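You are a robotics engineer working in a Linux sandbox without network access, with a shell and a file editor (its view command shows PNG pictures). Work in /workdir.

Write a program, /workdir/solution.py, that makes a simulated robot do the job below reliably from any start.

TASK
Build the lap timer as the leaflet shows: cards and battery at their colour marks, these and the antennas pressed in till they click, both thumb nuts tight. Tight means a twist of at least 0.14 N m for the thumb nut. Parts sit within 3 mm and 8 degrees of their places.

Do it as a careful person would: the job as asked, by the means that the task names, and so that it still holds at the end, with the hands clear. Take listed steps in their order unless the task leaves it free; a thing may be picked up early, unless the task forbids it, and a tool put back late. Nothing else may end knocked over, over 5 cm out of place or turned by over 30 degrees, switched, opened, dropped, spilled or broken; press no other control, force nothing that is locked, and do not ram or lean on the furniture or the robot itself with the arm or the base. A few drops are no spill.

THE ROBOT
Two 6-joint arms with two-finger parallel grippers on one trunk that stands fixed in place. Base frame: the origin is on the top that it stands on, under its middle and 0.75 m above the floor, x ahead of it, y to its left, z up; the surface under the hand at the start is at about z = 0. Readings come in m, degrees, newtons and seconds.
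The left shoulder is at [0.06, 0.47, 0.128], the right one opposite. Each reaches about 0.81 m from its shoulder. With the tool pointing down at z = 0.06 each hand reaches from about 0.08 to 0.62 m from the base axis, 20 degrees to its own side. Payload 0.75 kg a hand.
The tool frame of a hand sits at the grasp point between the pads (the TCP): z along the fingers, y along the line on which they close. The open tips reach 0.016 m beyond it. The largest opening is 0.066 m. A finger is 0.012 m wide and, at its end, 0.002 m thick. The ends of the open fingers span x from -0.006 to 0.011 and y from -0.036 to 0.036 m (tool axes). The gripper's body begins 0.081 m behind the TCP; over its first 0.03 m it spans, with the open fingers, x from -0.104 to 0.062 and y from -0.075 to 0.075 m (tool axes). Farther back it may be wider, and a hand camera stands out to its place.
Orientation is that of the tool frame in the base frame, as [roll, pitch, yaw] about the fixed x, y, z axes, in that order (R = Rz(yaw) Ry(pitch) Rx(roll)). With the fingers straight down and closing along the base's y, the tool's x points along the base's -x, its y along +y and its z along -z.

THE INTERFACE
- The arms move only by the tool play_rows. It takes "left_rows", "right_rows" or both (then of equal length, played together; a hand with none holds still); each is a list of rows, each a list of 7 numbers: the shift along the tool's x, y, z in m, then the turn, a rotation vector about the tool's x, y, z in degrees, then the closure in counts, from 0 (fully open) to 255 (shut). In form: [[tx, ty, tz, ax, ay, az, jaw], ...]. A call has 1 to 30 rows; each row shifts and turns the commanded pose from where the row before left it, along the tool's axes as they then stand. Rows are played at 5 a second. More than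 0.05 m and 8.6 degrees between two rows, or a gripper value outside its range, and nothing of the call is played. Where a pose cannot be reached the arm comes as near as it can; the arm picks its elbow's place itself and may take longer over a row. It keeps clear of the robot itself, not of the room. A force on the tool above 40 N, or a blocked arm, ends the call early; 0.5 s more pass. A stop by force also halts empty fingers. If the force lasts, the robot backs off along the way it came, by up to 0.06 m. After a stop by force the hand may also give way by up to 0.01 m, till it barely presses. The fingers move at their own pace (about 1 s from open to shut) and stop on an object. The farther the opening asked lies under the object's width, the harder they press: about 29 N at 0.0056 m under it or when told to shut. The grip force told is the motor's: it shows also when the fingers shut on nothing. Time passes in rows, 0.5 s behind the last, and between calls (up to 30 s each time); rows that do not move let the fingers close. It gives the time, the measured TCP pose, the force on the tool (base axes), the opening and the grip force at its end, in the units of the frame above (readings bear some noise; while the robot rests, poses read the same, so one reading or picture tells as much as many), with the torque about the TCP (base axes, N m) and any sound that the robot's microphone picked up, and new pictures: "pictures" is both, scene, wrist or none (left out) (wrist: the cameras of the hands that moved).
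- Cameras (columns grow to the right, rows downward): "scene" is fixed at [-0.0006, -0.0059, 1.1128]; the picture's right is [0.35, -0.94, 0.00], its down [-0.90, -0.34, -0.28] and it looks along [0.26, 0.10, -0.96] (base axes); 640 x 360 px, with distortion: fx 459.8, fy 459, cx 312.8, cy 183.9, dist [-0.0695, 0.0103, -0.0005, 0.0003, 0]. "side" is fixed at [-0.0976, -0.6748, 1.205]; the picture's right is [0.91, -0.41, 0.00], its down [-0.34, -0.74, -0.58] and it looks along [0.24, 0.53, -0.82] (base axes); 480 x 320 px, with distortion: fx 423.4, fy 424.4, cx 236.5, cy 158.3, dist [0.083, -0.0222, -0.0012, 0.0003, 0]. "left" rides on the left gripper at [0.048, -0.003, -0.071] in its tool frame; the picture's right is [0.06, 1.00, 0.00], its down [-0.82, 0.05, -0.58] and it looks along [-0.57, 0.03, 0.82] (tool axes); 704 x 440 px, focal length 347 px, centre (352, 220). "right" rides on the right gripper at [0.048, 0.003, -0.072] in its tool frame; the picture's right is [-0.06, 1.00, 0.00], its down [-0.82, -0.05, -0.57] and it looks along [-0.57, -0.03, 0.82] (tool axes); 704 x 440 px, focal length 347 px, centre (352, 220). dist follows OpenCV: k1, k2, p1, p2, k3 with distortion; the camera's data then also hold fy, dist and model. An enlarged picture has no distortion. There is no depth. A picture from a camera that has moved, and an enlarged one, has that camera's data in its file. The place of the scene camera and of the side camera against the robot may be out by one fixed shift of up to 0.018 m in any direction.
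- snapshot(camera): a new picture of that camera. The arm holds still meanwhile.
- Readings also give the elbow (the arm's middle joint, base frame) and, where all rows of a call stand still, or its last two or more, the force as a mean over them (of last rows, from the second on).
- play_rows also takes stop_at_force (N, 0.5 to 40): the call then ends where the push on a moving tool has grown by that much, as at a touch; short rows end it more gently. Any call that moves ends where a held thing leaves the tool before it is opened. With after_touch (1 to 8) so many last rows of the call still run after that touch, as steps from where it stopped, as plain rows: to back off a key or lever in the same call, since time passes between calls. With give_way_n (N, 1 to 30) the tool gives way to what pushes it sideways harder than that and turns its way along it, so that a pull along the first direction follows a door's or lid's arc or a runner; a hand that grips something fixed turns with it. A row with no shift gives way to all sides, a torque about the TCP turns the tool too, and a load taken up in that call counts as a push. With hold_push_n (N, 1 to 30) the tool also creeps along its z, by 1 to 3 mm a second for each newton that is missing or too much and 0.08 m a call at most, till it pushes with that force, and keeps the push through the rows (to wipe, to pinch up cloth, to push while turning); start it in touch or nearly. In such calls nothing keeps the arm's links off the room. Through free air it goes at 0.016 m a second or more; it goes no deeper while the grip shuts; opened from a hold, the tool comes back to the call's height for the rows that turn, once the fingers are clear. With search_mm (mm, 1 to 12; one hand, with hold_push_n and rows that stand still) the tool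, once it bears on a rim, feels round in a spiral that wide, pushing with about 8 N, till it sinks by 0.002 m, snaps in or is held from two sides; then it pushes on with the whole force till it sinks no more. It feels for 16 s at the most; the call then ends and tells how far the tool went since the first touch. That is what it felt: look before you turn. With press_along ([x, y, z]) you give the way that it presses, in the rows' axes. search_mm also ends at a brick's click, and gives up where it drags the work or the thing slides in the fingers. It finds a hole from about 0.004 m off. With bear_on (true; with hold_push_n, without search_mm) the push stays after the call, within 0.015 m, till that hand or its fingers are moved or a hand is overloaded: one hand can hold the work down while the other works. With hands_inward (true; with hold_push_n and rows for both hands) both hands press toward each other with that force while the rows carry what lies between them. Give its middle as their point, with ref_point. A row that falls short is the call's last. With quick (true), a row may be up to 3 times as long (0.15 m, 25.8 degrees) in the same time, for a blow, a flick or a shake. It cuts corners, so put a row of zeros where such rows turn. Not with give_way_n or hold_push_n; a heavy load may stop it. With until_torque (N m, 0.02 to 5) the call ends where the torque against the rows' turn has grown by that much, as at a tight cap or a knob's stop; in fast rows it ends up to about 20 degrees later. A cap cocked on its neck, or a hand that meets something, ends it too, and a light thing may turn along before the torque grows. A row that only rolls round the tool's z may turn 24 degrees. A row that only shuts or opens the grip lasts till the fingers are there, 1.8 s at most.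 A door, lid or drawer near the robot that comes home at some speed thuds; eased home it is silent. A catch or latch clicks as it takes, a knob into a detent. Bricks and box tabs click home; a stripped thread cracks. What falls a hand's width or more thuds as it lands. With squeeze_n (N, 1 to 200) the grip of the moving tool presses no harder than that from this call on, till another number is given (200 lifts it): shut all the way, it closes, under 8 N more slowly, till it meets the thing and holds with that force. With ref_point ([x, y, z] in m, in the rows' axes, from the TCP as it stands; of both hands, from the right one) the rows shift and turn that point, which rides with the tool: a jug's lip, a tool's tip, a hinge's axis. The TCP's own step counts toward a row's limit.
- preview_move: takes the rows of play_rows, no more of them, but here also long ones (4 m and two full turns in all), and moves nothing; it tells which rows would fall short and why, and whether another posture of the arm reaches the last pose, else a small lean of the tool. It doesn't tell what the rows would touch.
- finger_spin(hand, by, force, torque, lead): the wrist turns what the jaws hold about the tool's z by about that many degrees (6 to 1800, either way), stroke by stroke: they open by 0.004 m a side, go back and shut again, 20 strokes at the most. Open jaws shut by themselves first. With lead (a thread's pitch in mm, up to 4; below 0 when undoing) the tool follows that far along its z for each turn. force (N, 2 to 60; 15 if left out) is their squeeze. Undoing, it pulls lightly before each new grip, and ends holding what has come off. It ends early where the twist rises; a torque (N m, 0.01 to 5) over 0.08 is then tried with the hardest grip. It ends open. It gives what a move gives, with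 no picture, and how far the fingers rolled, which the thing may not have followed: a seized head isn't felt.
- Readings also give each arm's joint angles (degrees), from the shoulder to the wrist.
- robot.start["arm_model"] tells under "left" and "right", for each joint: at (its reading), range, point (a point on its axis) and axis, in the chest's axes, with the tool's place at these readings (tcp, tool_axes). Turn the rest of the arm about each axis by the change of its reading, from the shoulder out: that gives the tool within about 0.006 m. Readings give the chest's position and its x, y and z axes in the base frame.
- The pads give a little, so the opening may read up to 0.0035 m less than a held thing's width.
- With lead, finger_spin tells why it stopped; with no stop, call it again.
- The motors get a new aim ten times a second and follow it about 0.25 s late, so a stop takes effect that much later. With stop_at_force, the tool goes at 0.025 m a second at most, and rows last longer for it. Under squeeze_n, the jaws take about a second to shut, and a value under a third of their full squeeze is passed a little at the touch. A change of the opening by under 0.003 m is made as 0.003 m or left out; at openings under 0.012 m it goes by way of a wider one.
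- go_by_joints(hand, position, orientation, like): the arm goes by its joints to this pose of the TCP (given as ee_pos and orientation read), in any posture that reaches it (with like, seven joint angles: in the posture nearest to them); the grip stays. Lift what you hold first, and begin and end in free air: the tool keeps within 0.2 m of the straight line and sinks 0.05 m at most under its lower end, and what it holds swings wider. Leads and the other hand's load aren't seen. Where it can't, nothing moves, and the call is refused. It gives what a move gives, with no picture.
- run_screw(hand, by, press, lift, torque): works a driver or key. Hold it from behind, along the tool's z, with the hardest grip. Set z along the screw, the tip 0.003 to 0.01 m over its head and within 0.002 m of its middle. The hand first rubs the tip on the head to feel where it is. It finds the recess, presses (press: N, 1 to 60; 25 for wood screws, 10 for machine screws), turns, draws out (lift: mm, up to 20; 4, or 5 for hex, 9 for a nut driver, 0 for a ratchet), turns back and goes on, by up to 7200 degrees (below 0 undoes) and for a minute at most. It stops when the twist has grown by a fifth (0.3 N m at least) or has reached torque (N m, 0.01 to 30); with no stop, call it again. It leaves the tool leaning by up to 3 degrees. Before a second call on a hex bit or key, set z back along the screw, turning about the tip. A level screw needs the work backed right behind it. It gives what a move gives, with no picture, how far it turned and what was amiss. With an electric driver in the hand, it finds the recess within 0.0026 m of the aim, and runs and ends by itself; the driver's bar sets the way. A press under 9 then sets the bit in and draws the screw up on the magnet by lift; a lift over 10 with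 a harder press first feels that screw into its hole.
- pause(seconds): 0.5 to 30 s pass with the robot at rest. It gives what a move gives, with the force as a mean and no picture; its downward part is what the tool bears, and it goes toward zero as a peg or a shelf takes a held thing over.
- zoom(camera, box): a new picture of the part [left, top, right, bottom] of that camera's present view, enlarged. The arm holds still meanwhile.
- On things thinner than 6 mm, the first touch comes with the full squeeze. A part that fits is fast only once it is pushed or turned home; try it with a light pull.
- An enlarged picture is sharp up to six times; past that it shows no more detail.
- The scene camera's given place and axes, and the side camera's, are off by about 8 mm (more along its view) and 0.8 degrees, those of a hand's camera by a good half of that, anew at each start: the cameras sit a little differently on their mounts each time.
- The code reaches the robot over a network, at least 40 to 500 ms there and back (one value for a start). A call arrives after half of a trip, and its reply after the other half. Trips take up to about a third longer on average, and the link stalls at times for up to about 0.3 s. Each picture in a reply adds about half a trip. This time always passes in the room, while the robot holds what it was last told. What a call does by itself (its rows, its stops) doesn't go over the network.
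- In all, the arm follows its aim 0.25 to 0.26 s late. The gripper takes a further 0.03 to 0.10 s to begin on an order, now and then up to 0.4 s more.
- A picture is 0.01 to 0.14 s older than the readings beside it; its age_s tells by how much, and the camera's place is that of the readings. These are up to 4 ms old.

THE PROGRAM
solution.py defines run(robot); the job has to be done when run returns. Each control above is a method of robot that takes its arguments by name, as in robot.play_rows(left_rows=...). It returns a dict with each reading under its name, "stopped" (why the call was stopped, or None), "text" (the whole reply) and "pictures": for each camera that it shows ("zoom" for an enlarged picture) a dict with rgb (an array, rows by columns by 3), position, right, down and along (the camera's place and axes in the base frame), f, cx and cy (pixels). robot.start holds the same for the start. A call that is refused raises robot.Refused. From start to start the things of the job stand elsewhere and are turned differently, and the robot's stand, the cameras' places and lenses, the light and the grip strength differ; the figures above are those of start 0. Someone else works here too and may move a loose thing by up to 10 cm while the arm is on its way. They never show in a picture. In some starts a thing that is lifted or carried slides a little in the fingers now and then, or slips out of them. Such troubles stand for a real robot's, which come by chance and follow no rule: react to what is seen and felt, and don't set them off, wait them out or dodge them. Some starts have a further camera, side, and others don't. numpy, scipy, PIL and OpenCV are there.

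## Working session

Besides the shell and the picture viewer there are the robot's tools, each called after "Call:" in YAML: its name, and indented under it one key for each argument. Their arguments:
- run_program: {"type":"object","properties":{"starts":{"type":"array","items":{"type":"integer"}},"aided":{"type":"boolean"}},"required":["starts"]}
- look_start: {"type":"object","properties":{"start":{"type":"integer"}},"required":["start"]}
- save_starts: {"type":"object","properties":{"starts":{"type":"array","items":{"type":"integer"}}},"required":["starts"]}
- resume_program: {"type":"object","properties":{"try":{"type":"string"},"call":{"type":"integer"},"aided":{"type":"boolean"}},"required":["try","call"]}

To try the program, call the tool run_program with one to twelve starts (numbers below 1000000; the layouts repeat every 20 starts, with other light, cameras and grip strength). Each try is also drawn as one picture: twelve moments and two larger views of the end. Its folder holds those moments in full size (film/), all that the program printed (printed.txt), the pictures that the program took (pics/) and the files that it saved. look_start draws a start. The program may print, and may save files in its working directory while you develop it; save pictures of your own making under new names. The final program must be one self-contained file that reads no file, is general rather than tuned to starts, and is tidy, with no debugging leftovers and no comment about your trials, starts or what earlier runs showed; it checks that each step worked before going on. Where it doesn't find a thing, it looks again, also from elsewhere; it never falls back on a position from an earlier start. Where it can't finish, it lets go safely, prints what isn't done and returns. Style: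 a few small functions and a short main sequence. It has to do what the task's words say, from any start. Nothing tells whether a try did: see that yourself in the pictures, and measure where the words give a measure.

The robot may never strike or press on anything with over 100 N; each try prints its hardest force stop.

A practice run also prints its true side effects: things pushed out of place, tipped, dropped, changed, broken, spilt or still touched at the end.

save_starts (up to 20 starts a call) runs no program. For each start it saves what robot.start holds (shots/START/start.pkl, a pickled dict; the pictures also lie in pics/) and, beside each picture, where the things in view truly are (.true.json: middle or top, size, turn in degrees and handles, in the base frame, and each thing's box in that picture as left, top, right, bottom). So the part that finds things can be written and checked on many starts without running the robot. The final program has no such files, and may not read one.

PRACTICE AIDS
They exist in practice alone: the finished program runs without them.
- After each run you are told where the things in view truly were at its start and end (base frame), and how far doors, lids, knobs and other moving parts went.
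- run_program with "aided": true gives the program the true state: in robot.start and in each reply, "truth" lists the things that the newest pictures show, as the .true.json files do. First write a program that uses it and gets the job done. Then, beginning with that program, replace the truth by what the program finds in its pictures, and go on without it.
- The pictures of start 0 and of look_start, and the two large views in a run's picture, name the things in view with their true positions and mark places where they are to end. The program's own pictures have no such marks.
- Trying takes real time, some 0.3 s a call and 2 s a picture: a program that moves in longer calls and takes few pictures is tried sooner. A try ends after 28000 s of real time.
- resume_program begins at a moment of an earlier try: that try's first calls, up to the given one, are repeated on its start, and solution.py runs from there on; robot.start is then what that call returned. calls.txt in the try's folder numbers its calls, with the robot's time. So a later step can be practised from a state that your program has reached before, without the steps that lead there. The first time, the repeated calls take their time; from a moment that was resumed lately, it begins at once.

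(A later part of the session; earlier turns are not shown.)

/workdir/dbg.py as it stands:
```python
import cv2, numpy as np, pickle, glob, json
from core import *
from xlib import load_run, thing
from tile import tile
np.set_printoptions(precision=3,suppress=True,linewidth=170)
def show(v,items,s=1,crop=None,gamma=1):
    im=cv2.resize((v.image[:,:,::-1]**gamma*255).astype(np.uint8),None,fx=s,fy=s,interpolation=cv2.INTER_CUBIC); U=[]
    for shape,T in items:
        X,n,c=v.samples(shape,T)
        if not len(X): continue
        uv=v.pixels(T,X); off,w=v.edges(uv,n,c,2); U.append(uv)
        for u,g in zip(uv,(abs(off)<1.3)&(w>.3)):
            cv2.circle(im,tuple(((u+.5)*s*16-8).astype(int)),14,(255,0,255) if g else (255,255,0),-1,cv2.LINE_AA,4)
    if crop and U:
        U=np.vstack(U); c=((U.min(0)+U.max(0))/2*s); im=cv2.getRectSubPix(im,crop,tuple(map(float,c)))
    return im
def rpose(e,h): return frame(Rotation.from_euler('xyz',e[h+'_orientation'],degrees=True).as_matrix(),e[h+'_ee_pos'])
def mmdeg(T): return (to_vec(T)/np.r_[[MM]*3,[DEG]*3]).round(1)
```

```bash
cd /workdir && cat src/7_*.py src/8_*.py
```

```text
# ---------------------------------------------------------------- the workplace

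BASE_CREEP = np.diag([MM, MM, 0.5 * DEG]) ** 2
SLIDE = spread([0.6, 0.05, 0.6], [0.1, 1.5, 0.1])


class Cell:
    """The robot, the parts and all that is known of them."""

    def __init__(self, robot):
        self.robot, self.belief, self.heard = robot, Belief(), ""
        self.scene_size = robot.start["pictures"]["scene"]["rgb"].shape[:2]
        self.arms = [Arm(self, "left"), Arm(self, "right")]
        self.leaflet = Thing("leaflet", LEAFLET, [resting(0, "x", 61)], 1, ("tan", 20, -114, 129, 0))
        self.cover = cover()
        self.parts = [*map(card, CARD_SLOTS), battery(), self.cover, *map(nut, range(2)), *map(antenna, range(4))]
        self.base_found, self.holders, self.work, self.grip = False, {}, None, None

    def call(self, control, **arguments):
        try:
            reply = getattr(self.robot, control)(**arguments)
        except self.robot.Refused as refusal:
            raise Failed(str(refusal))
        if "left_ee_pos" in reply:
            for arm in self.arms:
                arm.read(reply)
        self.heard += reply.get("heard", "")
        return reply

    def other(self, arm):
        return self.arms[arm is self.arms[0]]

    def place_of(self, part):
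        if part is self.work and self.belief.carrier:
            return self.belief.part()
        return self.belief.base() @ part.seat if part.placed and self.base_found else part.pose

    def present_grip(self):
        """The grip as it is now, after any sliding in the fingers."""
        return Grip(inv(self.belief.held()), self.grip.width, self.grip.cost)

    def missing(self):
        return [part for part in self.parts if not part.placed and self.place_of(part) is None]

    def note_holders(self):
        """Boxes that take in the holders, from the parts that stand in them."""
        for part in self.parts:
            if part.pose is not None and np.allclose(part.pose[2, 2:], [1, HOLDER_TOP * MM]):
                x, y = part.holder
                self.holders[part] = part.pose, (-x, -y, -HOLDER_TOP), (x, y, 0)

    def known(self, without):
        places = ((part, self.place_of(part)) for part in (self.leaflet, *self.parts) if part is not without)
        return [(part, pose) for part, pose in places if pose is not None]

    def floor_at(self, x, y):
        along, across, _ = apply(inv(self.belief.base()), [x, y, 0]) / MM
        if not self.base_found or abs(along) > 128 or abs(across) > 56:
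            return 0
        return (PLATE_TOP + COVER_HEIGHT * (self.cover.placed and abs(across + 18) < 29)) * MM

    def travel(self, arm, goal):
        if not np.isfinite(goal).all():
            raise Failed("a pose is out of reach")
        for stop in route(self, arm, goal):
            for q in np.linspace(arm.q, stop, 2 + int(abs((stop - arm.q) * [1, 1, 1, 1, 1, 0.4]).max()))[1:]:
                arm.move(q)

    def park(self, arm):
        if abs(arm.q - PARKED)[:5].max() > 5 * DEG:
            self.travel(arm, PARKED)

    def look(self, arm):
        return View(arm.play([[0] * 6], pictures="wrist")["pictures"][arm.name])

    def screen(self, view, camera, without):
        """Tells a view what may hide things from it."""
        things = [(arm.pose() @ shift(y=side * arm.opening / 2), FINGERS[side]) for arm in self.arms for side in (1, -1)]
        things += [(pose, part.shape) for part, pose in self.known(without)]
        view.screen([(inv(camera) @ pose, shape) for pose, shape in things])

    def see_base(self, arm, view):
        """Updates the base's place, by its own marks and by the cover once that is on."""
        def before_camera(seat=np.eye(4)):
            return lambda: inv(arm.camera()) @ self.belief.base() @ seat

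        self.belief.loosen("base", BASE_CREEP)
        seen = False
        if self.cover.placed:
            self.screen(view, arm.camera(), self.cover)
            seen = self.belief.learn(view, COVER, before_camera(self.cover.seat), "base", 36 * BASE_CREEP,
                                     spread(0.7, 0.3))
        self.screen(view, arm.camera(), None)
        if not self.belief.learn(view, BASE, before_camera(), "base", (9 if seen else 36) * BASE_CREEP) and not seen:
            raise Failed("the base is not where it was")

    def see_both(self, arm):
        """Looks at the part in a hand and at the base under it, which only the cover hides altogether."""
        view = self.look(arm)
        self.belief.loosen("part", SLIDE)
        self.see_work(arm, view)
        if self.work is not self.cover:
            self.see_base(arm, view)

    def see_work(self, arm, view):
        """Updates the place of the part in work, be it in a hand or lying about."""
        self.screen(view, arm.camera(), self.work)
        jump = 50 * SLIDE if self.belief.carrier else spread([8, 8, 3], [4, 4, 10])
        if not self.belief.learn(view, self.work.shape, lambda: inv(arm.camera()) @ self.belief.part(), "part", jump):
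            raise Failed(f"the {self.work.name} is not where it was")
# ---------------------------------------------------------------- finding things

NUDGES = np.array(list(itertools.product((-4, 0, 4), repeat=2)))
LOOKOUTS = (0.2, 0.12), (0.36, 0.33), (0.17, 0.3), (0.36, 0.1)


def levelled(rgb):
    """A picture with its brightness bent so that the table has a middle tone."""
    value, table = rgb.max(2) / 255, likeness(rgb / 255, "table") > 0.5
    power = np.clip(np.log(0.62) / np.log(0.99 * np.median(value[table])), 0.7, 1.8) if table.mean() > 0.03 else 1
    return np.float32(rgb * np.maximum(value, 0.02)[..., None] ** (power - 1))


def overview(cell):
    """The scene camera's picture, enlarged piece by piece and put together."""
    height, width = cell.scene_size
    boxes = [[i * width // 3, j * height // 3, (i + 1) * width // 3, (j + 1) * height // 3]
             for i in range(3) for j in range(3)]
    tiles = [cell.call("zoom", camera="scene", box=box)["pictures"]["zoom"] for box in boxes]
    middle = tiles[4]
    whole = dict(middle, rgb=np.zeros((3 * height, 3 * width, 3), np.float32), cx=middle["cx"] + width,
                 cy=middle["cy"] + height)
    for tile in tiles:
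        scale = whole["f"] / tile["f"]
        x, y = (whole[c] - 0.5 - scale * (tile[c] - 0.5) for c in ("cx", "cy"))
        cv2.warpAffine(levelled(tile["rgb"]), np.array([[scale, 0, x], [0, scale, y]]), (3 * width, 3 * height),
                       whole["rgb"], borderMode=cv2.BORDER_TRANSPARENT)
    return View(whole)


def rests_along(thing, eye, ray, floor):
    """The poses, sorted by how it rests, that a thing may have if its spot of colour lies on a ray."""
    step = np.clip(12 * MM / norm(thing.high - thing.low), 3 * DEG, 15 * DEG)
    for rest in thing.rests:
        upright = rest[2, 2] > 0.99
        poses = shift(z=floor) @ turn("z", np.arange(0, 2 * np.pi / len(thing.spins) ** upright, step)) @ rest
        spots = (poses @ np.r_[thing.spot, 1])[:, :3]
        poses[:, :3, 3] += eye + ray * (spots[:, 2:] - eye[2]) / ray[2] - spots
        yield poses


def find(cell, view, camera, thing):
    """Where a thing rests, judged from the spots of its colour that no known thing explains; or None."""
    def merit(pose):
        score, most = view.match(thing.shape, inv(camera) @ pose, NUDGES)
        return score.max() / (most + 30)

    def refined(guess):
        axes = np.kron(np.eye(2), guess[:3, :3])
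        fit = view.best_fit(thing.shape, inv(camera) @ guess, axes.T @ spread([6, 6, 2], [1, 1, 6]) @ axes)
        pose = camera @ fit.pose
        level = shift(*pose[:2, 3], guess[2, 3]) @ turn("z", heading_of(pose @ inv(guess))) @ frame(guess[:3, :3])
        return merit(pose) + fit.hits / (fit.count + 30) + 0.05 * (guess[2, 2] > 0.99), level

    eye, guesses, loose = camera[:3, 3], [], isinstance(thing, Part)
    marks = apply(inv(camera) @ cell.belief.base(), [piece.points.mean(0) for piece in BASE[2:-2]])
    cell.screen(view, camera, thing)
    for ray, angle in view.spots(thing.colour, thing.spot_size / eye[2]):
        way = camera[:3, :3] @ ray
        distance = (apply(thing.rests[0], thing.spot) - eye)[2] / min(way[2], -1e-3)
        x, y, _ = eye + way * distance
        explained = (view.hidden(ray[None] * (distance + 5 * MM))[0]
                     or loose and norm(marks - ray * marks[:, 2:], axis=1).min() < 5 * MM)
        if -0.1 < x < 0.85 and abs(y) < 0.62 and 0.55 < angle * distance / thing.spot_size < 1.9 and not explained:
            guesses += [max(poses, key=merit) for poses in rests_along(thing, eye, way, loose * cell.floor_at(x, y))]
    quality, pose = max(map(refined, sorted(guesses, key=merit)[-8:]), key=lambda option: option[0], default=(0, None))
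    return pose if quality > 0.54 else None


def find_base(cell, view, camera):
    """Finds the base together with the parts that are already on it."""
    placed = [part for part in cell.parts if part.placed]
    spots = [("blue", 14, CARD_SLOTS["blue"], 0.8, BOARD_TOP)]
    spots += [(part.colour, part.spot_size / MM, *apply(part.seat, part.spot) / MM) for part in placed[:6]]
    shape = BASE + [piece.placed(part.seat) for part in placed for piece in part.shape]
    pose = find(cell, view, camera(), Thing("base", shape, [resting(0)], 1, spots[-1]))
    if pose is not None:
        if norm(apply(pose - cell.belief.base(), BASE[0].corners), axis=1).max() > 8 * MM:
            cell.belief.restart("base", [*pose[:2, 3], heading_of(pose)], 900 * BASE_CREEP)
        cell.belief.loosen("base", 4 * BASE_CREEP)
        cell.belief.learn(view, shape, lambda: inv(camera()) @ cell.belief.base())
    cell.base_found = pose is not None


def search(cell, view, camera):
    """Looks in one view for each thing whose place is not known; camera gives the view's pose."""
    if cell.leaflet.pose is None:
        cell.leaflet.pose = find(cell, view, camera(), cell.leaflet)
    if not cell.base_found:
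        find_base(cell, view, camera)
    for part in cell.missing() if cell.base_found else ():
        part.pose = find(cell, view, camera(), part)


def survey(cell):
    """Finds everything afresh: with the scene camera, and what that leaves open with the hands' cameras."""
    for arm in cell.arms:
        cell.park(arm)
    view, cell.base_found = overview(cell), False
    for thing in (cell.leaflet, *cell.parts):
        thing.pose = None
    search(cell, view, lambda: view.told_pose @ from_vec(cell.belief.of("scene")))
    for (x, y), arm in itertools.product(LOOKOUTS, cell.arms):
        if cell.missing() or not cell.base_found:
            for q in viewpoints(cell, arm, (x, -arm.mirror * y, 0), 0.33, 1):
                cell.travel(arm, q)
                search(cell, cell.look(arm), arm.camera)
                cell.park(arm)
    if not cell.base_found:
        raise Failed("the base is not to be seen")
    cell.note_holders()


def calibrate(cell):
    """Learns the errors of both arms and their cameras from the fingers and from views of the base."""
    for arm in cell.arms:
        cell.belief.learn(cell.look(arm), finger_edges(arm.opening), lambda: inv(arm.eye()))
        for q in viewpoints(cell, arm, apply(cell.belief.base(), [0, 0, BOARD_TOP * MM]), 0.21, 5):
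            cell.travel(arm, q)
            cell.see_base(arm, cell.look(arm))
        cell.park(arm)
```

```bash
cd /workdir && cat src/9_*.py src/A_*.py dev.py
```

```text
# ---------------------------------------------------------------- actions

SEARCH = np.array([(0, 0), (0, 0), (0, 1), (0, -1), (1, 0), (-1, 0), (1, 1), (-1, -1), (1, -1), (-1, 1)]) * 1.8 * MM
NUT_OPENING = 30 * MM


def way_out(T):
    """Up and back from a tool pose, in the plane of the pads."""
    way = UP - T[:3, 2]
    return unit(way - T[:3, 1] * (way @ T[:3, 1]))


def holds(arm, grip):
    return -4 * MM < arm.opening - grip.width < 1.5 * MM


def close_in(cell, arm, grip, way):
    """Brings the open hand round the part in work, looking as it goes, and shuts it."""
    def backed(distance):
        return arm.backed(arm.solve(cell.belief.part() @ grip.tool), distance, way)

    arm.grip(grip.opening)
    cell.travel(arm, backed(55 * MM))
    planned = cell.belief.part()
    cell.see_work(arm, cell.look(arm))
    if norm((cell.belief.part() - planned)[:3, 3]) > 25 * MM:
        raise Failed(f"the {cell.work.name} has moved")
    approach = Approach(arm, backed(26 * MM) - backed(0))
    approach.settle(arm.pose(backed(26 * MM)), 2 * MM, 2)
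    cell.see_work(arm, cell.look(arm))
    if approach.settle(cell.belief.part() @ grip.tool, 1.2 * MM, 3) > 3.5 * MM:
        raise Failed(f"the hand did not get round the {cell.work.name}")
    arm.grip(0)
    if not holds(arm, grip):
        arm.grip(grip.opening)
        arm.move(backed(30 * MM))
        raise Failed(f"the fingers missed the {cell.work.name}")
    cell.belief.hand_to(arm, grip)
    cell.grip = grip


def let_go(cell, arm, way):
    arm.relax()
    arm.grip(cell.grip.opening)
    arm.move(arm.backed(arm.q, 35 * MM, way))


def take(cell, arm, grip, pose):
    cell.grip = grip
    cell.park(cell.other(arm))
    cell.belief.follow(pose, spread([5, 5, 0.5], [1, 1, 5]))
    close_in(cell, arm, grip, way_out(pose @ grip.tool))
    cell.work.pose = None
    arm.move(arm.backed(arm.q, 20 * MM))
    arm.move(arm.backed(arm.q, 35 * MM))


def hand_over(cell, giver, grip, spin):
    belief, taker, old = cell.belief, cell.other(giver), cell.grip
    cell.travel(giver, Planner(cell, cell.work).meeting(giver, belief.held(), spin @ grip.tool))
    giver.relax()
    belief.loosen("part", SLIDE)
    cell.see_work(giver, cell.look(giver))
    belief.after = belief.after @ spin
    close_in(cell, taker, grip, -(belief.part() @ grip.tool)[:3, 2])
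    taker.relax()
    giver.grip(old.opening)
    giver.move(giver.backed(giver.q, 60 * MM, -giver.pose()[:3, 2]))
    belief.loosen("part", 4 * SLIDE)
    cell.park(giver)


def release(cell, arm):
    """Lets go of the part where it stands, draws back, and returns the pose in which it is then seen."""
    cell.belief.follow(cell.belief.part(), spread([1.5, 1.5, 3], 2))
    let_go(cell, arm, way_out(arm.pose()))
    cell.see_work(arm, cell.look(arm))
    return cell.belief.part()


def set_down(cell, arm, spot):
    cell.travel(arm, arm.backed(arm.solve(spot @ inv(cell.belief.held())), 25 * MM))
    cell.belief.loosen("part", SLIDE)
    cell.see_work(arm, cell.look(arm))
    arm.move(arm.solve(shift(z=-2 * MM) @ spot @ inv(cell.belief.held())))
    release(cell, arm)
    cell.work.pose = spot


def peep_past(cell, arm, tool):
    """Looks at the base from beside a tool pose in which the held part would hide it."""
    def showing(q):
        return len(view.samples(BASE, inv(arm.pose(q) @ arm.eye()) @ cell.belief.base())[0])

    view = cell.look(arm)
    cell.screen(view, arm.camera(), None)
    steps = itertools.product((-0.04, 0, 0.04), (-0.09, -0.07, -0.05, 0.05, 0.07, 0.09))
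    q = arm.solve(np.array([cell.belief.base() @ shift(*step) @ inv(cell.belief.base()) @ tool for step in steps]))
    q = q[in_range(q)]
    q = q[Room(cell, cell.work).gaps(load_balls(cell, arm, q)).min(0) > 12 * MM]
    if not len(q):
        raise Failed("there is no view of the base")
    cell.travel(arm, max(q, key=showing))
    cell.see_base(arm, cell.look(arm))


def went_in(cell, approach, goal):
    """Bears down lightly; if the part sinks past the rim, it is lowered all the way or pressed till it clicks."""
    arm, part, foot, cell.heard = approach.arm, cell.work, cell.belief.held()[:3, 3], ""
    approach.land(goal)
    approach.press(goal, foot, 8 if part.clicks else 4)
    rim = part.seat[2, 3] + part.rim
    if "snap" in cell.heard:
        return True
    if cell.belief.part()[2, 3] > rim - 1.8 * MM:
        cell.belief.touch(rim)
        return False
    if part.clicks:
        return any(approach.press(goal, foot, force) or "snap" in cell.heard for force in range(12, 37, 4))
    arm.move(arm.solve(shift(z=-part.rim) @ arm.pose()))
    return True


def insert(cell, arm, spin):
    """Lowers the held part on its place, feels for the way in, and presses it home."""
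    belief, part = cell.belief, cell.work

    def tool(height, x=0, y=0):
        return belief.base() @ shift(x, y, height) @ part.seat @ spin @ inv(belief.held())

    def lookout():
        return arm.backed(arm.solve(tool(part.rim + part.hover)), 15 * MM)

    cell.park(cell.other(arm))
    if part is cell.cover:
        peep_past(cell, arm, arm.pose(lookout()))
    approach = Approach(arm, arm.backed(arm.solve(tool(part.rim)), part.hover + 2 * MM) - arm.solve(tool(part.rim)))
    for x, y in SEARCH:
        cell.travel(arm, lookout())
        cell.see_both(arm)
        approach.settle(tool(part.rim + 5 * MM, x, y), 0.7 * MM, 3)
        if went_in(cell, approach, tool(part.rim - 2 * MM, x, y)):
            break
        arm.relax()
        arm.move(arm.backed(arm.q, part.hover))
    else:
        raise Failed(f"the {part.name} does not go in")
    if part.clicks:
        belief.follow(belief.part(), SLIDE)
        let_go(cell, arm, way_out(arm.pose()))
    else:
        miss = to_vec(inv(belief.base() @ part.seat @ spin) @ release(cell, arm))
        if norm(miss[:2]) > 4 * MM or miss[2] > 8 * MM:
            raise Failed(f"the {part.name} is not in its place")
    part.placed = True


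def turning_post(cell):
    """The arm that has most room to turn the nut in work, and its rolls at the start and the end of a stroke."""
    options, room, rolls = [], Room(cell, cell.work), np.arange(-160, 161, 5) * DEG
    for arm in cell.arms:
        q = np.tile(arm.solve(cell.belief.part() @ shift(z=30 * MM) @ DOWN), (len(rolls), 1))
        q[:, 5] = rolls * arm.mirror
        clear = np.isfinite(strain(q)) & (room.gaps(arm.balls(q, NUT_OPENING)).min(0) > 12 * MM)
        for run in np.split(np.arange(len(rolls)), np.flatnonzero(np.diff(clear)) + 1):
            if clear[run[0]] and len(run) > 8:
                options.append((np.median(strain(q[run])) + 60 / len(run) + norm(q[0, 1]), arm, *q[run[[0, -1]], 5]))
    if not options:
        raise Failed(f"no hand has room to turn the {cell.work.name}")
    return min(options, key=lambda option: option[0])[1:]


def stand_over(cell, arm, roll, height):
    """The posture with the wrist's axis on that of the nut in work and the TCP that high above the nut's seat."""
    x, y, _ = cell.belief.part()[:3, 3]
    return np.r_[arm.solve(shift(x, y, cell.work.seat[2, 3] + height) @ DOWN)[:5], roll]


def tighten(cell):
    raise NotImplementedError
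# ---------------------------------------------------------------- the job

def advance(cell, part):
    """Takes the next step that brings a part nearer to its place."""
    carrier = cell.belief.carrier
    if part.placed:
        return tighten(cell)
    if not carrier:
        if part.pose is None:
            raise Failed(f"the {part.name} is not to be seen")
        return take(cell, *Planner(cell, part).first_hold())
    cost, action, arguments = Planner(cell, part).onward(carrier, cell.present_grip())
    if np.isinf(cost):
        raise Failed(f"the {part.name} cannot be brought to its place")
    action(cell, *arguments)


def stand_back(cell):
    """Takes the strain off both arms, opens hands that carry nothing and draws them back."""
    belief = cell.belief
    if belief.carrier and not holds(belief.carrier, cell.grip):
        belief.follow(belief.part(), SLIDE)
    for arm in sorted(cell.arms, key=lambda arm: arm is belief.carrier):
        if abs(arm.q - PARKED)[:5].max() > 5 * DEG:
            arm.relax()
            if arm is not belief.carrier:
                arm.grip(arm.opening + 10 * MM)
            arm.move(arm.backed(arm.q, 40 * MM, UP if arm is belief.carrier else -arm.pose()[:3, 2]))


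def fit(cell, part):
    """Brings one part to its place; after a mishap it looks at everything anew and goes on from there."""
    cell.work, mishaps = part, 0
    while not part.done():
        try:
            if mishaps:
                stand_back(cell)
                survey(cell)
            while not part.done():
                advance(cell, part)
        except Failed as trouble:
            print(f"{part.name}: {trouble}")
            mishaps += 1
            if mishaps > 5:
                raise
            if cell.grip:
                cell.grip.cost += 0.7


def run(robot):
    cell = Cell(robot)
    for arm in cell.arms:
        arm.move(tucked(arm.q))
        arm.move(PARKED)
    survey(cell)
    calibrate(cell)
    survey(cell)
    for part in cell.parts:
        fit(cell, part)
    for arm in cell.arms:
        cell.park(arm)
"""development shim: logging, overlays, checkpoints"""
import sys,os,pickle,time,traceback,json
sys.path.insert(0,'/workdir')
import core
from core import *
from dbg import show,mmdeg
class S: txt=None; n=0; k=0; t=0; truth={}; last=None; pics=True; cell=None
def say(*a): print(f'{S.n:4d}',*a,file=S.txt)
def r1(v): return ' '.join('%.1f'%x for x in np.ravel(v))
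_call=Cell.call
def call(s,control,**kw):
    S.n+=1
    try: r=_call(s,control,**kw)
    except Failed as e: S.n-=1; say('note refused' if 'found no way' in str(e) else 'REFUSED '+control+str(e)[:300]); raise
    if 'time' in r: S.t=r['time']; S.last=r
    for t in r.get('truth',[]): S.truth.setdefault(t['name'],{})[S.n,len(S.truth.get(t['name'],{}))]=t
    d={k:v for k,v in r.items() if k!='pictures'}; d.update(call=control,kw=kw,n=S.n); pickle.dump(d,S.pk); S.pk.flush()
    if r.get('stopped') or r.get('heard'): say('  !',control,r.get('stopped') or '',r.get('heard') or '')
    return r
Cell.call=call
_learn=Belief.learn
def learn(s,view,shape,fn,name=None,*a,**kw):
    fits=[]; bf=view.best_fit
    args=[]
    def spy(*a): args.append(a); fits.append(bf(*a)); return fits[-1]
    view.best_fit=spy; g=fn(); ok=_learn(s,view,shape,fn,name,*a,**kw); del view.best_fit
    T=fn(); f=min(fits,key=lambda f:norm(to_vec(inv(T)@f.pose)*[1,1,1,.02,.02,.02]))
    tag='base' if shape[0] is BASE[0] else 'fingers' if not isinstance(shape[0],Solid) else 'cover' if shape is COVER else 'part'
    say(f'   see {tag} {f.hits}/{f.count}',"" if ok else "BAD",'J%d'%(f is not fits[0]) if len(fits)>1 else '',r1(mmdeg(inv(g)@f.pose)),'| res',r1(mmdeg(inv(T)@f.pose)))
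    if S.pics and view.image.shape[1]<1000: cv2.imwrite(f'd{S.n:04d}_{tag}.jpg',show(view,[(shape,f.pose)],1.5),[1,80])
    if view.image.shape[1]<1000 and (f.share<.62 or f is not fits[0]): pickle.dump((np.uint8(view.image*255+.5),view.focal,view.centre,view.blockers,args),open(f'f{S.n:04d}_{tag}.pk','wb'))
    return ok
Belief.learn=learn
def wrap(name,describe=lambda *a:''):
    f=getattr(core,name)
    def g(*a,**k):
        say(f't{S.t:.0f}',name.upper(),describe(*a)); return f(*a,**k)
    setattr(core,name,g)
def gr(T): return f'tilt{np.arccos(min(1,-T[2,2]))/DEG:.0f}'
wrap('take',lambda c,a,g,p:f'{c.work.name} {a.name} w{g.width/MM:.0f} {gr(p@g.tool)} at {r1(p[:3,3]/MM)}')
for n in ('hand_over','set_down','insert','calibrate','tighten','stand_back'):
    if hasattr(core,n): wrap(n)
_survey=core.survey
def survey(cell):
    say(f't{S.t:.0f} SURVEY'); _survey(cell)
    say('  base',r1(cell.belief.of('base')/[MM,MM,DEG]),'|',' '.join(f"{p.name[:2]}{'' if P[2,2]>.9 else '_'}({P[0,3]/MM:.0f},{P[1,3]/MM:.0f})" for p,P in cell.known(None) if not p.placed),'missing',[p.name for p in cell.missing()])
core.survey=survey
_over=core.overview
def overview(cell):
    v=_over(cell); cv2.imwrite(f'd{S.n:04d}_over.jpg',(v.image[:,:,::-1]*255).astype(np.uint8),[1,80]); return v
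core.overview=overview
def where(cell):
    b=cell.belief; P=inv(b.base()@cell.work.seat)@b.part(); return r1(P[:3,3]/MM)+' tilt %.1f'%(np.arccos(min(1,P[2,2]))/DEG)
_land=Approach.land
def land(s,T):
    _land(s,T); say('   land',r1((s.arm.pose()-T)[:3,3]/MM))
Approach.land=land
_press=Approach.press
def press(s,T,point,force):
    _press(s,T,point,force); say('   press',force,where(s.arm.cell),'F',r1(S.last[s.arm.name+'_contact_force']))
Approach.press=press
_grip=Arm.grip
def grip(s,o,*a,**k):
    _grip(s,o,*a,**k)
    if not o: say('   shut %.1f'%(s.opening/MM))
Arm.grip=grip
_release=core.release
def release(cell,arm):
    P=_release(cell,arm); say('   released',where(cell)); return P
core.release=release
_tighten=core.tighten
def tighten(cell):
    checkpoint(cell,'n%d'%cell.parts.index(cell.work)); _tighten(cell)
core.tighten=tighten
def checkpoint(cell,tag):
    r=cell.robot; cell.robot=None; pickle.dump((cell,S.n,S.t),open(f'ck_{tag}.pk','wb')); cell.robot=r; say(f't{S.t:.0f} CHECKPOINT',tag)
_fit=core.fit
def fit(cell,part):
    if not part.done(): checkpoint(cell,cell.parts.index(part))
    if cell.parts.index(part)>=S.stop: raise KeyboardInterrupt
    _fit(cell,part)
core.fit=fit
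_Failed=Failed.__init__ #
def finit(s,*a): _Failed(s,*a); 'found no way' in str(a) or say('FAILED',*[str(x)[:200] for x in a])
Failed.__init__=finit
def begin(stop=99,pics=True):
    S.txt=open('log.txt','w',buffering=1); S.pk=open('log.pk','wb'); S.stop=stop; S.pics=pics
def restore(robot,path):
    cell,S.n,S.t=pickle.load(open('/workdir/runs/'+path,'rb')); cell.robot=robot
    fresh=Cell.__new__(Cell); 
    for p,f in zip(cell.parts,[*map(card, CARD_SLOTS), battery(), cover(), *map(nut, range(2)), *map(antenna, range(4))]):
        p.__dict__.update({n:x for n,x in f.__dict__.items() if n not in('pose','placed','slack','shape')}); p.shape=f.shape
    cell.leaflet.shape=LEAFLET; cell.scene_size=(360,640)
    say('resumed at',S.t,robot.start['time']); return cell
def guarded(f,*a):
    try: f(*a)
    except KeyboardInterrupt: say('STOP')
    except Failed as e: say('GAVE UP',e)
    except Exception: traceback.print_exc(file=S.txt)
    say(f't{S.t:.0f} END')
```

```bash
cd /workdir && cat solution.py; ls runs/022_start0 | head -40; cat runs/022_start0/log.txt; tail -5 runs/022_start0/calls.txt
```

```text
import sys; sys.path.insert(0,'/workdir')
import dev,core
from dev import *
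def go(robot):
    cell=dev.restore(robot,'021_start0/ck_snug.pk'); belief=cell.belief; nut=cell.work
    arm,first,last=turning_post(cell)
    def tr():
        return [(t['name'][-4:],t['centre'][:2],t['yaw']) for t in S.last.get('truth',[]) if t['name'] in('timer base','thumb nut') and t['centre'][2]>.02]
    def st(tag,r):
        say(tag,'q6 %.2f lag %.2f'%(arm.q[5]/DEG,(arm.q[5]-arm.aim[5])/DEG),'pos',r1((arm.pose()-belief.part())[:3,3]/MM),'Tz',r[arm.name+'_torque'][2],'w',r[arm.name+'_gripper_width'],tr())
    def stand(roll):
        arm.grip(NUT_OPENING); q=stand_over(cell,arm,roll,18.5*MM); cell.travel(arm,arm.backed(q,30*MM))
        belief.follow(belief.part(),spread([3,3,2],.5)); cell.see_work(arm,cell.look(arm)); say('nut',where(cell),tr())
        q=stand_over(cell,arm,roll,18.5*MM); ap=Approach(arm,arm.backed(q,15*MM)-q); ap.settle(arm.pose(q)@shift(-3*MM),.8*MM,3); st('landed',S.last)
    stand(60*DEG)
    for i in range(3):
        arm.ease_to(arm.aim-np.eye(6)[5]*2*DEG); st('free',S.last)
    stand(60*DEG); arm.grip(0)
    for i in range(22):
        arm.ease_to(arm.aim-np.eye(6)[5]*2*DEG)
        r=arm.play([[0]*6]*4,**({'pictures':'wrist'} if i%2 else {})); st('step',r)
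    arm.relax(); arm.grip(NUT_OPENING); cell.look(arm); say(tr())
    stand(60*DEG)
    r=cell.call('finger_spin',hand=arm.name,by=60,torque=.25,lead=.8); say([l for l in r['text'].split('\n') if not l.startswith(('left','right','chest'))]); cell.look(arm); say(tr())
def run(robot):
    dev.begin(); dev.guarded(go,robot)
calls.txt
d0463_part.jpg
d0473_part.jpg
d0534_part.jpg
film
film.png
log.pk
log.txt
pics
printed.txt
solution.py
 458 resumed at 666.8 666.8
 463    see part 62/67   0.4 0.3 -0.8 0.7 -0.3 -0.1 | res -0.0 0.2 -0.6 0.7 -0.3 -0.0
 463 nut -2.6 0.1 -1.3 tilt 1.1 [('base', [0.346, 0.021], -90.0), (' nut', [0.327, 0.133], -70.0)]
 467    land -0.2 -0.3 0.2
 467 landed q6 59.70 lag -0.32 pos 2.7 0.1 20.0 Tz -0.07 w 0.03 [('base', [0.346, 0.021], -90.0), (' nut', [0.327, 0.133], -70.0)]
 468 free q6 58.30 lag 0.29 pos 1.7 0.5 17.4 Tz 0.06 w 0.03 [('base', [0.346, 0.021], -90.0), (' nut', [0.327, 0.133], -70.0)]
 469 free q6 56.37 lag 0.36 pos 0.9 1.2 16.9 Tz 0.05 w 0.03 [('base', [0.346, 0.021], -90.0), (' nut', [0.327, 0.133], -70.0)]
 470 free q6 54.40 lag 0.38 pos 1.2 0.9 16.6 Tz 0.09 w 0.03 [('base', [0.346, 0.021], -90.0), (' nut', [0.327, 0.133], -69.0)]
 473    see part 60/65   0.1 0.5 -1.3 0.4 -0.0 0.0 | res -0.0 0.4 -1.0 0.4 -0.0 0.0
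 473 nut -2.5 0.1 -1.6 tilt 1.1 [('base', [0.346, 0.021], -90.0), (' nut', [0.327, 0.133], -69.0)]
 477    land -0.8 -0.9 0.3
 481    land -0.0 0.1 0.1
 481 landed q6 59.54 lag -0.17 pos 3.0 0.5 20.2 Tz -0.1 w 0.03 [('base', [0.346, 0.021], -90.0), (' nut', [0.327, 0.133], -69.0)]
 482    shut 18.8
 484 step q6 58.13 lag 0.42 pos 3.0 0.5 19.4 Tz 0.15 w 0.0188 [('base', [0.346, 0.021], -90.0), (' nut', [0.327, 0.133], -71.0)]
 486 step q6 56.04 lag 0.33 pos 3.0 0.4 19.4 Tz 0.11 w 0.0188 [('base', [0.346, 0.021], -90.0), (' nut', [0.327, 0.133], -72.0)]
 488 step q6 53.81 lag 0.10 pos 2.9 0.3 19.4 Tz 0.12 w 0.0185 [('base', [0.346, 0.021], -90.0), (' nut', [0.327, 0.133], -73.0)]
 490 step q6 51.89 lag 0.17 pos 2.8 0.2 19.3 Tz 0.14 w 0.0185 [('base', [0.346, 0.021], -90.0), (' nut', [0.327, 0.133], -74.0)]
 492 step q6 49.82 lag 0.11 pos 2.7 0.1 19.3 Tz 0.08 w 0.0188 [('base', [0.346, 0.021], -90.0), (' nut', [0.327, 0.133], -75.0)]
 494 step q6 47.90 lag 0.19 pos 2.8 -0.3 19.2 Tz 0.1 w 0.0188 [('base', [0.346, 0.021], -90.0), (' nut', [0.327, 0.133], -75.0)]
 496 step q6 45.90 lag 0.19 pos 2.7 -0.4 19.2 Tz 0.11 w 0.0188 [('base', [0.346, 0.021], -90.0), (' nut', [0.327, 0.133], -76.0)]
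 498 step q6 43.72 lag 0.01 pos 2.6 -0.4 19.1 Tz 0.13 w 0.0188 [('base', [0.346, 0.021], -90.0), (' nut', [0.327, 0.133], -77.0)]
 500 step q6 42.16 lag 0.45 pos 2.5 -0.5 19.1 Tz 0.15 w 0.0188 [('base', [0.346, 0.021], -90.0), (' nut', [0.327, 0.133], -78.0)]
 502 step q6 40.46 lag 0.75 pos 2.4 -0.5 19.0 Tz 0.17 w 0.0188 [('base', [0.346, 0.021], -90.0), (' nut', [0.327, 0.133], -79.0)]
 504 step q6 38.04 lag 0.33 pos 2.4 -0.6 19.0 Tz 0.17 w 0.0188 [('base', [0.346, 0.021], -90.0), (' nut', [0.327, 0.133], -80.0)]
 506 step q6 36.03 lag 0.32 pos 2.3 -0.7 19.0 Tz 0.17 w 0.0188 [('base', [0.346, 0.021], -90.0), (' nut', [0.327, 0.133], -81.0)]
 508 step q6 34.12 lag 0.41 pos 2.2 -0.7 18.9 Tz 0.13 w 0.0188 [('base', [0.346, 0.021], -90.0), (' nut', [0.327, 0.133], -82.0)]
 510 step q6 31.71 lag -0.00 pos 1.9 -0.4 18.8 Tz 0.13 w 0.0188 [('base', [0.346, 0.021], -90.0), (' nut', [0.327, 0.133], -83.0)]
 512 step q6 30.13 lag 0.42 pos 1.9 -0.4 18.7 Tz 0.16 w 0.0185 [('base', [0.346, 0.021], -90.0), (' nut', [0.327, 0.133], -84.0)]
 514 step q6 27.93 lag 0.22 pos 1.8 -0.5 18.7 Tz 0.12 w 0.0188 [('base', [0.346, 0.021], -90.0), (' nut', [0.327, 0.133], -85.0)]
 516 step q6 25.82 lag 0.11 pos 1.7 -0.5 18.6 Tz 0.12 w 0.0188 [('base', [0.346, 0.021], -90.0), (' nut', [0.327, 0.133], -85.0)]
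 518 step q6 24.12 lag 0.40 pos 1.6 -0.5 18.5 Tz 0.13 w 0.0188 [('base', [0.346, 0.021], -90.0), (' nut', [0.327, 0.133], -85.0)]
 520 step q6 21.93 lag 0.22 pos 1.4 -0.5 18.5 Tz 0.1 w 0.0185 [('base', [0.346, 0.021], -90.0), (' nut', [0.327, 0.133], -86.0)]
 522 step q6 20.43 lag 0.72 pos 1.4 -0.7 18.0 Tz 0.14 w 0.0185 [('base', [0.346, 0.021], -90.0), (' nut', [0.327, 0.133], -86.0)]
 524 step q6 17.95 lag 0.24 pos 1.3 -0.6 18.0 Tz 0.1 w 0.0185 [('base', [0.346, 0.021], -90.0), (' nut', [0.327, 0.133], -86.0)]
 526 step q6 15.94 lag 0.23 pos 1.1 -0.6 18.0 Tz 0.06 w 0.0185 [('base', [0.346, 0.021], -90.0), (' nut', [0.327, 0.133], -86.0)]
 529 [('base', [0.346, 0.021], -90.0), (' nut', [0.327, 0.133], -86.0)]
 534    see part 63/67   -0.3 0.3 -0.1 0.6 -0.2 0.0 | res -0.0 0.0 -0.1 0.5 -0.2 0.0
 534 nut -2.7 0.4 -1.6 tilt 1.0 [('base', [0.346, 0.021], -90.0), (' nut', [0.327, 0.133], -86.0)]
 538    land -0.0 -0.3 0.1
 538 landed q6 59.88 lag -0.13 pos 2.9 0.0 20.2 Tz -0.09 w 0.0294 [('base', [0.346, 0.021], -90.0), (' nut', [0.327, 0.133], -86.0)]
 539 ['time: 789.0', 'fingers rolled: 60.0', 'strokes: 1']
 540 [('base', [0.346, 0.021], -90.0), (' nut', [0.327, 0.133], -87.0)]
 540 t790 END
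536 779.7 s go_by_joints
537 780.5 s go_by_joints
538 781.4 s go_by_joints
539 789.0 s finger_spin
540 789.8 s play_rows
```

```bash
cd /workdir && cat runs/021_start0/log.txt | head -150; python3 - <<'E'
import pickle
f=open('/workdir/runs/022_start0/log.pk','rb')
L=[]
while True:
    try: L.append(pickle.load(f))
    except EOFError: break
for d in L:
    if d['call']=='finger_spin': print(d['text']); print([t for t in d.get('truth',[]) if 'nut' in t['name']])
print(L[-1].keys())
print(L[-1]['text'])
E
```

```text
 388 resumed at 487.8 487.8
 388 left 160.0 -160.0
 394    see part 75/90   -1.9 -0.6 -0.7 0.0 0.9 -0.0 | res -0.2 -0.1 -0.7 0.0 0.9 -0.0
 394 nut -2.0 -1.7 1.5 tilt 0.8 [('base', [0.346, 0.02, 0.031], -90.0), (' nut', [0.326, 0.132, 0.066], 25.0)]
 398    land -0.5 -0.8 -0.1
 402    land 0.1 -0.2 0.4
 403 landed t 506.3 q6 160.1 pos 0.1 -0.3 19.5 Tz 0.0 F [-0.1, -1.4, -0.6] w 0.03 0.0
 404    shut 19.0
 404 shut t 507.9 q6 160.1 pos 0.5 -0.4 19.5 Tz 0.0 F [0.5, -0.8, -0.2] w 0.019 8.7
 405 turned t 514.5 q6 -159.0 pos -0.3 -0.8 19.5 Tz 0.11 F [-2.7, 2.8, 0.7] w 0.019 8.7
 408    see part 91/106   -1.3 -0.3 -1.2 -0.3 0.1 -0.0 | res -0.3 -0.1 -0.7 -0.3 0.1 -0.0
 408 nut -2.9 -1.9 1.0 tilt 0.8 [('base', [0.346, 0.02, 0.031], -90.0), (' nut', [0.326, 0.132, 0.066], 67.0)]
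 409    shut 19.0
 409 shut t 523.2 q6 160.0 pos 0.3 -1.3 20.5 Tz 0.01 F [0.5, -0.5, -0.5] w 0.019 8.6
 410 turned t 529.8 q6 -158.9 pos 0.0 -1.7 20.2 Tz 0.11 F [-1.4, -0.1, -0.6] w 0.019 8.0
 413    see part 80/96   -0.1 -0.3 -1.1 -0.6 0.1 0.1 | res -0.3 -0.1 -0.7 -0.5 0.1 0.0
 413 nut -2.8 -2.1 0.6 tilt 0.9 [('base', [0.346, 0.02, 0.031], -90.0), (' nut', [0.326, 0.132, 0.065], 108.0)]
 414    shut 19.0
 414 shut t 538.3 q6 160.0 pos 0.4 -0.7 20.8 Tz 0.0 F [1.2, -0.9, -0.8] w 0.019 7.6
 415 turned t 544.5 q6 -159.2 pos -0.4 -1.2 20.4 Tz 0.13 F [-3.4, 4.0, -0.4] w 0.019 8.1
 418    see part 80/107  J0 0.8 -0.1 0.1 -0.4 0.6 -0.0 | res 0.1 0.0 0.1 -0.3 0.6 -0.0
 418 nut -2.0 -2.2 0.6 tilt 0.9 [('base', [0.345, 0.02, 0.031], -90.0), (' nut', [0.325, 0.132, 0.064], 149.0)]
 419    shut 19.0
 419 shut t 553.2 q6 160.0 pos 0.7 -1.2 20.8 Tz 0.03 F [1.3, -3.5, 2.4] w 0.019 8.5
 420 turned t 559.4 q6 -158.9 pos 0.9 -0.9 20.4 Tz 0.13 F [-1.0, 1.1, -0.4] w 0.019 7.8
 423    see part 86/107   0.5 0.3 -0.1 -0.3 0.7 -0.0 | res -0.0 -0.0 -0.1 -0.3 0.6 -0.0
 423 nut -1.4 -1.9 0.5 tilt 1.0 [('base', [0.345, 0.02, 0.031], -90.0), (' nut', [0.325, 0.132, 0.064], -169.0)]
 424    shut 19.0
 424 shut t 567.9 q6 159.9 pos 0.1 -0.2 20.9 Tz 0.01 F [-0.1, -1.3, 1.6] w 0.019 8.3
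 425 turned t 574.1 q6 -158.9 pos 0.1 -0.3 20.7 Tz 0.1 F [-3.0, 4.2, 0.4] w 0.019 8.4
 428    see part 73/82   -0.0 -0.3 -0.4 -0.1 0.4 -0.1 | res -0.1 -0.0 -0.3 -0.1 0.3 -0.1
 428 nut -1.3 -2.2 0.3 tilt 1.0 [('base', [0.345, 0.02, 0.031], -90.0), (' nut', [0.325, 0.132, 0.063], -125.0)]
 429    shut 19.0
 429 shut t 582.5 q6 160.1 pos 0.3 -0.5 21.4 Tz 0.02 F [-1.2, 1.2, -0.1] w 0.019 7.7
 430 turned t 588.8 q6 -159.2 pos 0.4 -0.3 20.9 Tz 0.1 F [-0.3, 0.2, 0.0] w 0.019 8.1
 433    see part 71/76   0.1 0.1 -0.8 -0.2 0.4 -0.0 | res -0.2 -0.1 -0.5 -0.2 0.4 -0.0
 433 nut -1.1 -2.1 -0.0 tilt 1.0 [('base', [0.345, 0.02, 0.031], -90.0), (' nut', [0.325, 0.132, 0.062], -82.0)]
 434    shut 19.0
 434 shut t 597.3 q6 160.0 pos 0.3 -0.8 21.5 Tz 0.0 F [-1.7, 1.5, 0.2] w 0.019 8.5
 435 turned t 604.3 q6 -159.1 pos -0.0 0.1 20.9 Tz 0.15 F [1.6, -1.5, 0.5] w 0.019 8.0
 438    see part 74/75   -0.3 0.1 -1.4 -0.2 0.4 -0.1 | res -0.3 -0.1 -0.9 -0.2 0.4 -0.1
 438 nut -1.0 -1.9 -0.5 tilt 1.0 [('base', [0.345, 0.02, 0.031], -90.0), (' nut', [0.325, 0.132, 0.061], -34.0)]
 439    shut 18.8
 439 shut t 612.7 q6 160.0 pos -0.2 1.0 21.9 Tz 0.0 F [-1.2, 3.6, -0.6] w 0.0188 8.4
 440 turned t 620.1 q6 -158.7 pos 0.4 -0.1 22.2 Tz 0.18 F [-2.1, 0.8, 0.0] w 0.0193 9.4
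 443    see part 71/75   -0.2 -0.2 -0.6 -0.2 0.4 -0.0 | res -0.2 -0.0 -0.4 -0.1 0.4 -0.0
 443 nut -1.0 -2.1 -0.8 tilt 1.1 [('base', [0.345, 0.02, 0.031], -90.0), (' nut', [0.325, 0.132, 0.061], -67.0)]
 444    shut 18.8
 444 shut t 628.8 q6 160.1 pos 0.4 0.0 22.7 Tz 0.03 F [1.9, -2.8, 1.9] w 0.0188 8.5
 445 turned t 635.5 q6 -159.1 pos 0.8 0.0 22.7 Tz 0.2 F [0.6, -1.5, 0.1] w 0.019 8.8
 448    see part 67/74   -0.5 -0.0 -0.5 -0.2 0.3 0.1 | res -0.1 -0.0 -0.3 -0.1 0.3 0.1
 448 nut -1.4 -2.1 -0.9 tilt 1.1 [('base', [0.345, 0.02, 0.031], -90.0), (' nut', [0.325, 0.132, 0.061], -69.0)]
 449    shut 19.0
 449 shut t 644.3 q6 160.0 pos 0.0 -0.1 23.0 Tz 0.01 F [0.1, 0.0, 1.0] w 0.019 8.5
 450 turned t 650.9 q6 -159.5 pos 4.1 -2.7 24.2 Tz 0.13 F [2.6, -3.8, 0.7] w 0.0168 7.2
 453    see part 70/75   -1.1 -2.2 -0.3 0.1 0.3 0.0 | res -0.1 -0.1 -0.3 0.1 0.3 0.0
 453 nut -2.3 -4.3 -0.9 tilt 1.1 [('base', [0.344, 0.021, 0.031], -89.0), (' nut', [0.323, 0.133, 0.061], -70.0)]
 454    shut 19.0
 454 shut t 659.4 q6 159.9 pos 1.2 -3.5 23.5 Tz -0.05 F [-1.2, -0.2, -0.2] w 0.019 8.4
 455   ! play_rows stopped in row 6 (left hand): the held thing left the tool; the commanded pose is now the measured one 
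 455 turned t 662.5 q6 49.2 pos -8.6 -3.7 24.1 Tz -0.04 F [2.7, -3.2, 3.1] w 0.0 19.9
 458    see part 65/73   -0.7 4.3 -0.4 -0.7 0.2 0.1 | res -0.1 -0.0 -0.3 -0.6 0.1 0.0
 458 nut -3.0 -0.0 -1.1 tilt 1.2 [('base', [0.346, 0.021, 0.031], -90.0), (' nut', [0.327, 0.133, 0.061], -70.0)]
 458 t667 CHECKPOINT snug
 459    shut 18.5
 459 shut t 668.0 q6 159.7 pos 0.7 -2.1 25.4 Tz -0.02 F [0.1, 1.4, 0.4] w 0.0185 28.7
 460   ! play_rows stopped in row 4 (left hand): the torque grew by the amount asked; the commanded pose is now the measured one 
 460 turned t 670.0 q6 154.4 pos 0.5 -2.1 25.4 Tz -0.15 F [-1.3, 0.6, -2.0] w 0.0185 28.9
 461 held t 671.2 q6 154.6 pos 0.5 -2.1 25.4 Tz -0.11 F [-0.7, 0.9, -2.2] w 0.0185 29.0
 462 open t 672.2 q6 154.9 pos 1.0 -2.9 25.3 Tz -0.11 F [2.3, -4.5, 0.4] w 0.0294 0.0
 464 [('base', [0.346, 0.021, 0.031], -90.0), (' nut', [0.327, 0.133, 0.061], -74.0)]
 465    shut 18.5
 465 shut t 675.1 q6 160.0 pos 0.4 -2.2 25.1 Tz 0.01 F [2.0, -2.4, 1.9] w 0.0185 29.5
 466   ! play_rows stopped in row 8 (left hand): the torque grew by the amount asked; the commanded pose is now the measured one 
 466 turned t 678.0 q6 149.8 pos 0.3 -2.3 25.1 Tz -0.11 F [2.6, -3.5, 2.7] w 0.0185 28.7
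 467 held t 679.2 q6 149.9 pos 0.3 -2.4 25.1 Tz -0.04 F [2.3, -1.8, 1.0] w 0.0185 29.0
 468 open t 680.2 q6 150.1 pos 0.1 -1.5 25.3 Tz -0.05 F [-1.3, 1.1, -0.5] w 0.0305 0.0
 470 [('base', [0.346, 0.021, 0.031], -90.0), (' nut', [0.327, 0.133, 0.061], -80.0)]
 471    shut 18.5
 471 shut t 683.0 q6 160.1 pos 0.4 -1.6 25.3 Tz 0.0 F [-0.9, 2.2, 0.6] w 0.0185 28.4
 472 turned t 693.2 q6 100.8 pos -4.4 -5.2 25.0 Tz 0.06 F [-2.0, -1.2, 1.1] w 0.0165 29.1
 473 held t 694.4 q6 100.5 pos -4.5 -5.3 24.9 Tz 0.01 F [0.0, -3.7, 2.9] w 0.0165 29.2
 474 open t 695.4 q6 100.4 pos -3.4 -4.3 25.2 Tz 0.1 F [0.7, -2.7, 0.9] w 0.0305 0.1
 476 [('base', [0.346, 0.021, 0.031], -90.0), (' nut', [0.327, 0.133, 0.061], -86.0)]
 477    shut 18.5
 477 shut t 698.9 q6 160.0 pos 0.2 -1.9 24.7 Tz -0.03 F [-0.1, 0.4, 0.5] w 0.0185 29.1
 478 turned t 710.3 q6 100.4 pos -4.2 -4.6 24.6 Tz -0.01 F [-0.7, -2.9, 3.2] w 0.0171 29.0
 479 held t 711.5 q6 100.3 pos -4.3 -4.6 24.6 Tz 0.06 F [0.5, -3.1, 2.3] w 0.0171 29.3
 480 open t 712.5 q6 100.2 pos -3.2 -4.1 24.3 Tz 0.09 F [-1.6, -0.3, 0.6] w 0.0302 0.0
 482 [('base', [0.346, 0.021, 0.031], -90.0), (' nut', [0.327, 0.133, 0.061], -91.0)]
 482 t715 END
time: 789.0
left_ee_pos: [0.3309, 0.1342, 0.0711]
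left_orientation: [177.4, -0.9, 127.1]
left_contact_force: [-1.2, 1.0, 0.8]
left_mean force: [-0.21, 0.22, 1.43]
left_torque: [-0.13, -0.01, 0.1]
left_gripper_width: 0.03
left_grip_force: 0.0
left_joint angles: [52.3, 20.1, 0.0, 93.2, -2.8, 67.6, 0.4]
left_elbow: [0.1569, 0.3441, 0.3892]
right_ee_pos: [0.1844, -0.4709, 0.289]
right_orientation: [-179.9, 0.2, 179.9]
right_contact_force: [0.8, 0.5, -0.3]
right_mean force: [-0.02, 0.05, 0.33]
right_torque: [-0.02, 0.0, -0.03]
right_gripper_width: 0.0358
right_grip_force: 0.0
right_joint angles: [-0.3, -42.6, 0.0, 113.2, -0.1, 109.3, -0.3]
right_elbow: [-0.0989, -0.469, 0.3889]
chest position: [0.0, -0.0, 0.1281]
chest axes: [[1.0, 0.0, 0.0], [0.0, 1.0, 0.0], [0.0, 0.0, 1.0]]
fingers rolled: 60.0
strokes: 1
[{'name': 'thumb nut', 'centre': [0.401, -0.19, 0.007], 'size': [0.02, 0.02, 0.013], 'yaw': 154.0, 'tilt': 0, 'foot_top_z': [0.0, 0.013]}, {'name': 'thumb nut', 'centre': [0.327, 0.133, 0.061], 'size': [0.02, 0.02, 0.013], 'yaw': -87.0, 'tilt': 0, 'foot_top_z': [0.055, 0.068]}]
dict_keys(['stopped', 'text', 'time', 'left_ee_pos', 'left_orientation', 'left_contact_force', 'left_mean force', 'left_torque', 'left_gripper_width', 'left_grip_force', 'left_joint angles', 'left_elbow', 'right_ee_pos', 'right_orientation', 'right_contact_force', 'right_mean force', 'right_torque', 'right_gripper_width', 'right_grip_force', 'right_joint angles', 'right_elbow', "left joints allow a turn about the tool's z of", 'chest position', 'chest axes', 'truth', 'call', 'kw', 'n'])
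time: 789.8
left_ee_pos: [0.3308, 0.1342, 0.0711]
left_orientation: [177.4, -0.9, 127.1]
left_contact_force: [0.0, 1.2, 1.5]
left_mean force: [-0.99, 0.99, 1.18]
left_torque: [-0.09, -0.02, 0.07]
left_gripper_width: 0.03
left_grip_force: 0.0
left_joint angles: [52.3, 20.1, 0.0, 93.2, -2.8, 67.6, 0.4]
left_elbow: [0.1569, 0.3441, 0.3892]
right_ee_pos: [0.1844, -0.4709, 0.289]
right_orientation: [-179.9, 0.2, 179.9]
right_contact_force: [0.7, 0.3, -0.6]
right_mean force: [0.05, 0.14, -0.07]
right_torque: [0.0, 0.0, 0.0]
right_gripper_width: 0.0358
right_grip_force: 0.1
right_joint angles: [-0.3, -42.6, 0.0, 113.2, -0.1, 109.3, -0.3]
right_elbow: [-0.0989, -0.469, 0.3889]
left joints allow a turn about the tool's z of: [170.0, -170.0]
chest position: [0.0, -0.0, 0.1281]
chest axes: [[1.0, 0.0, 0.0], [0.0, 1.0, 0.0], [0.0, 0.0, 1.0]]
```

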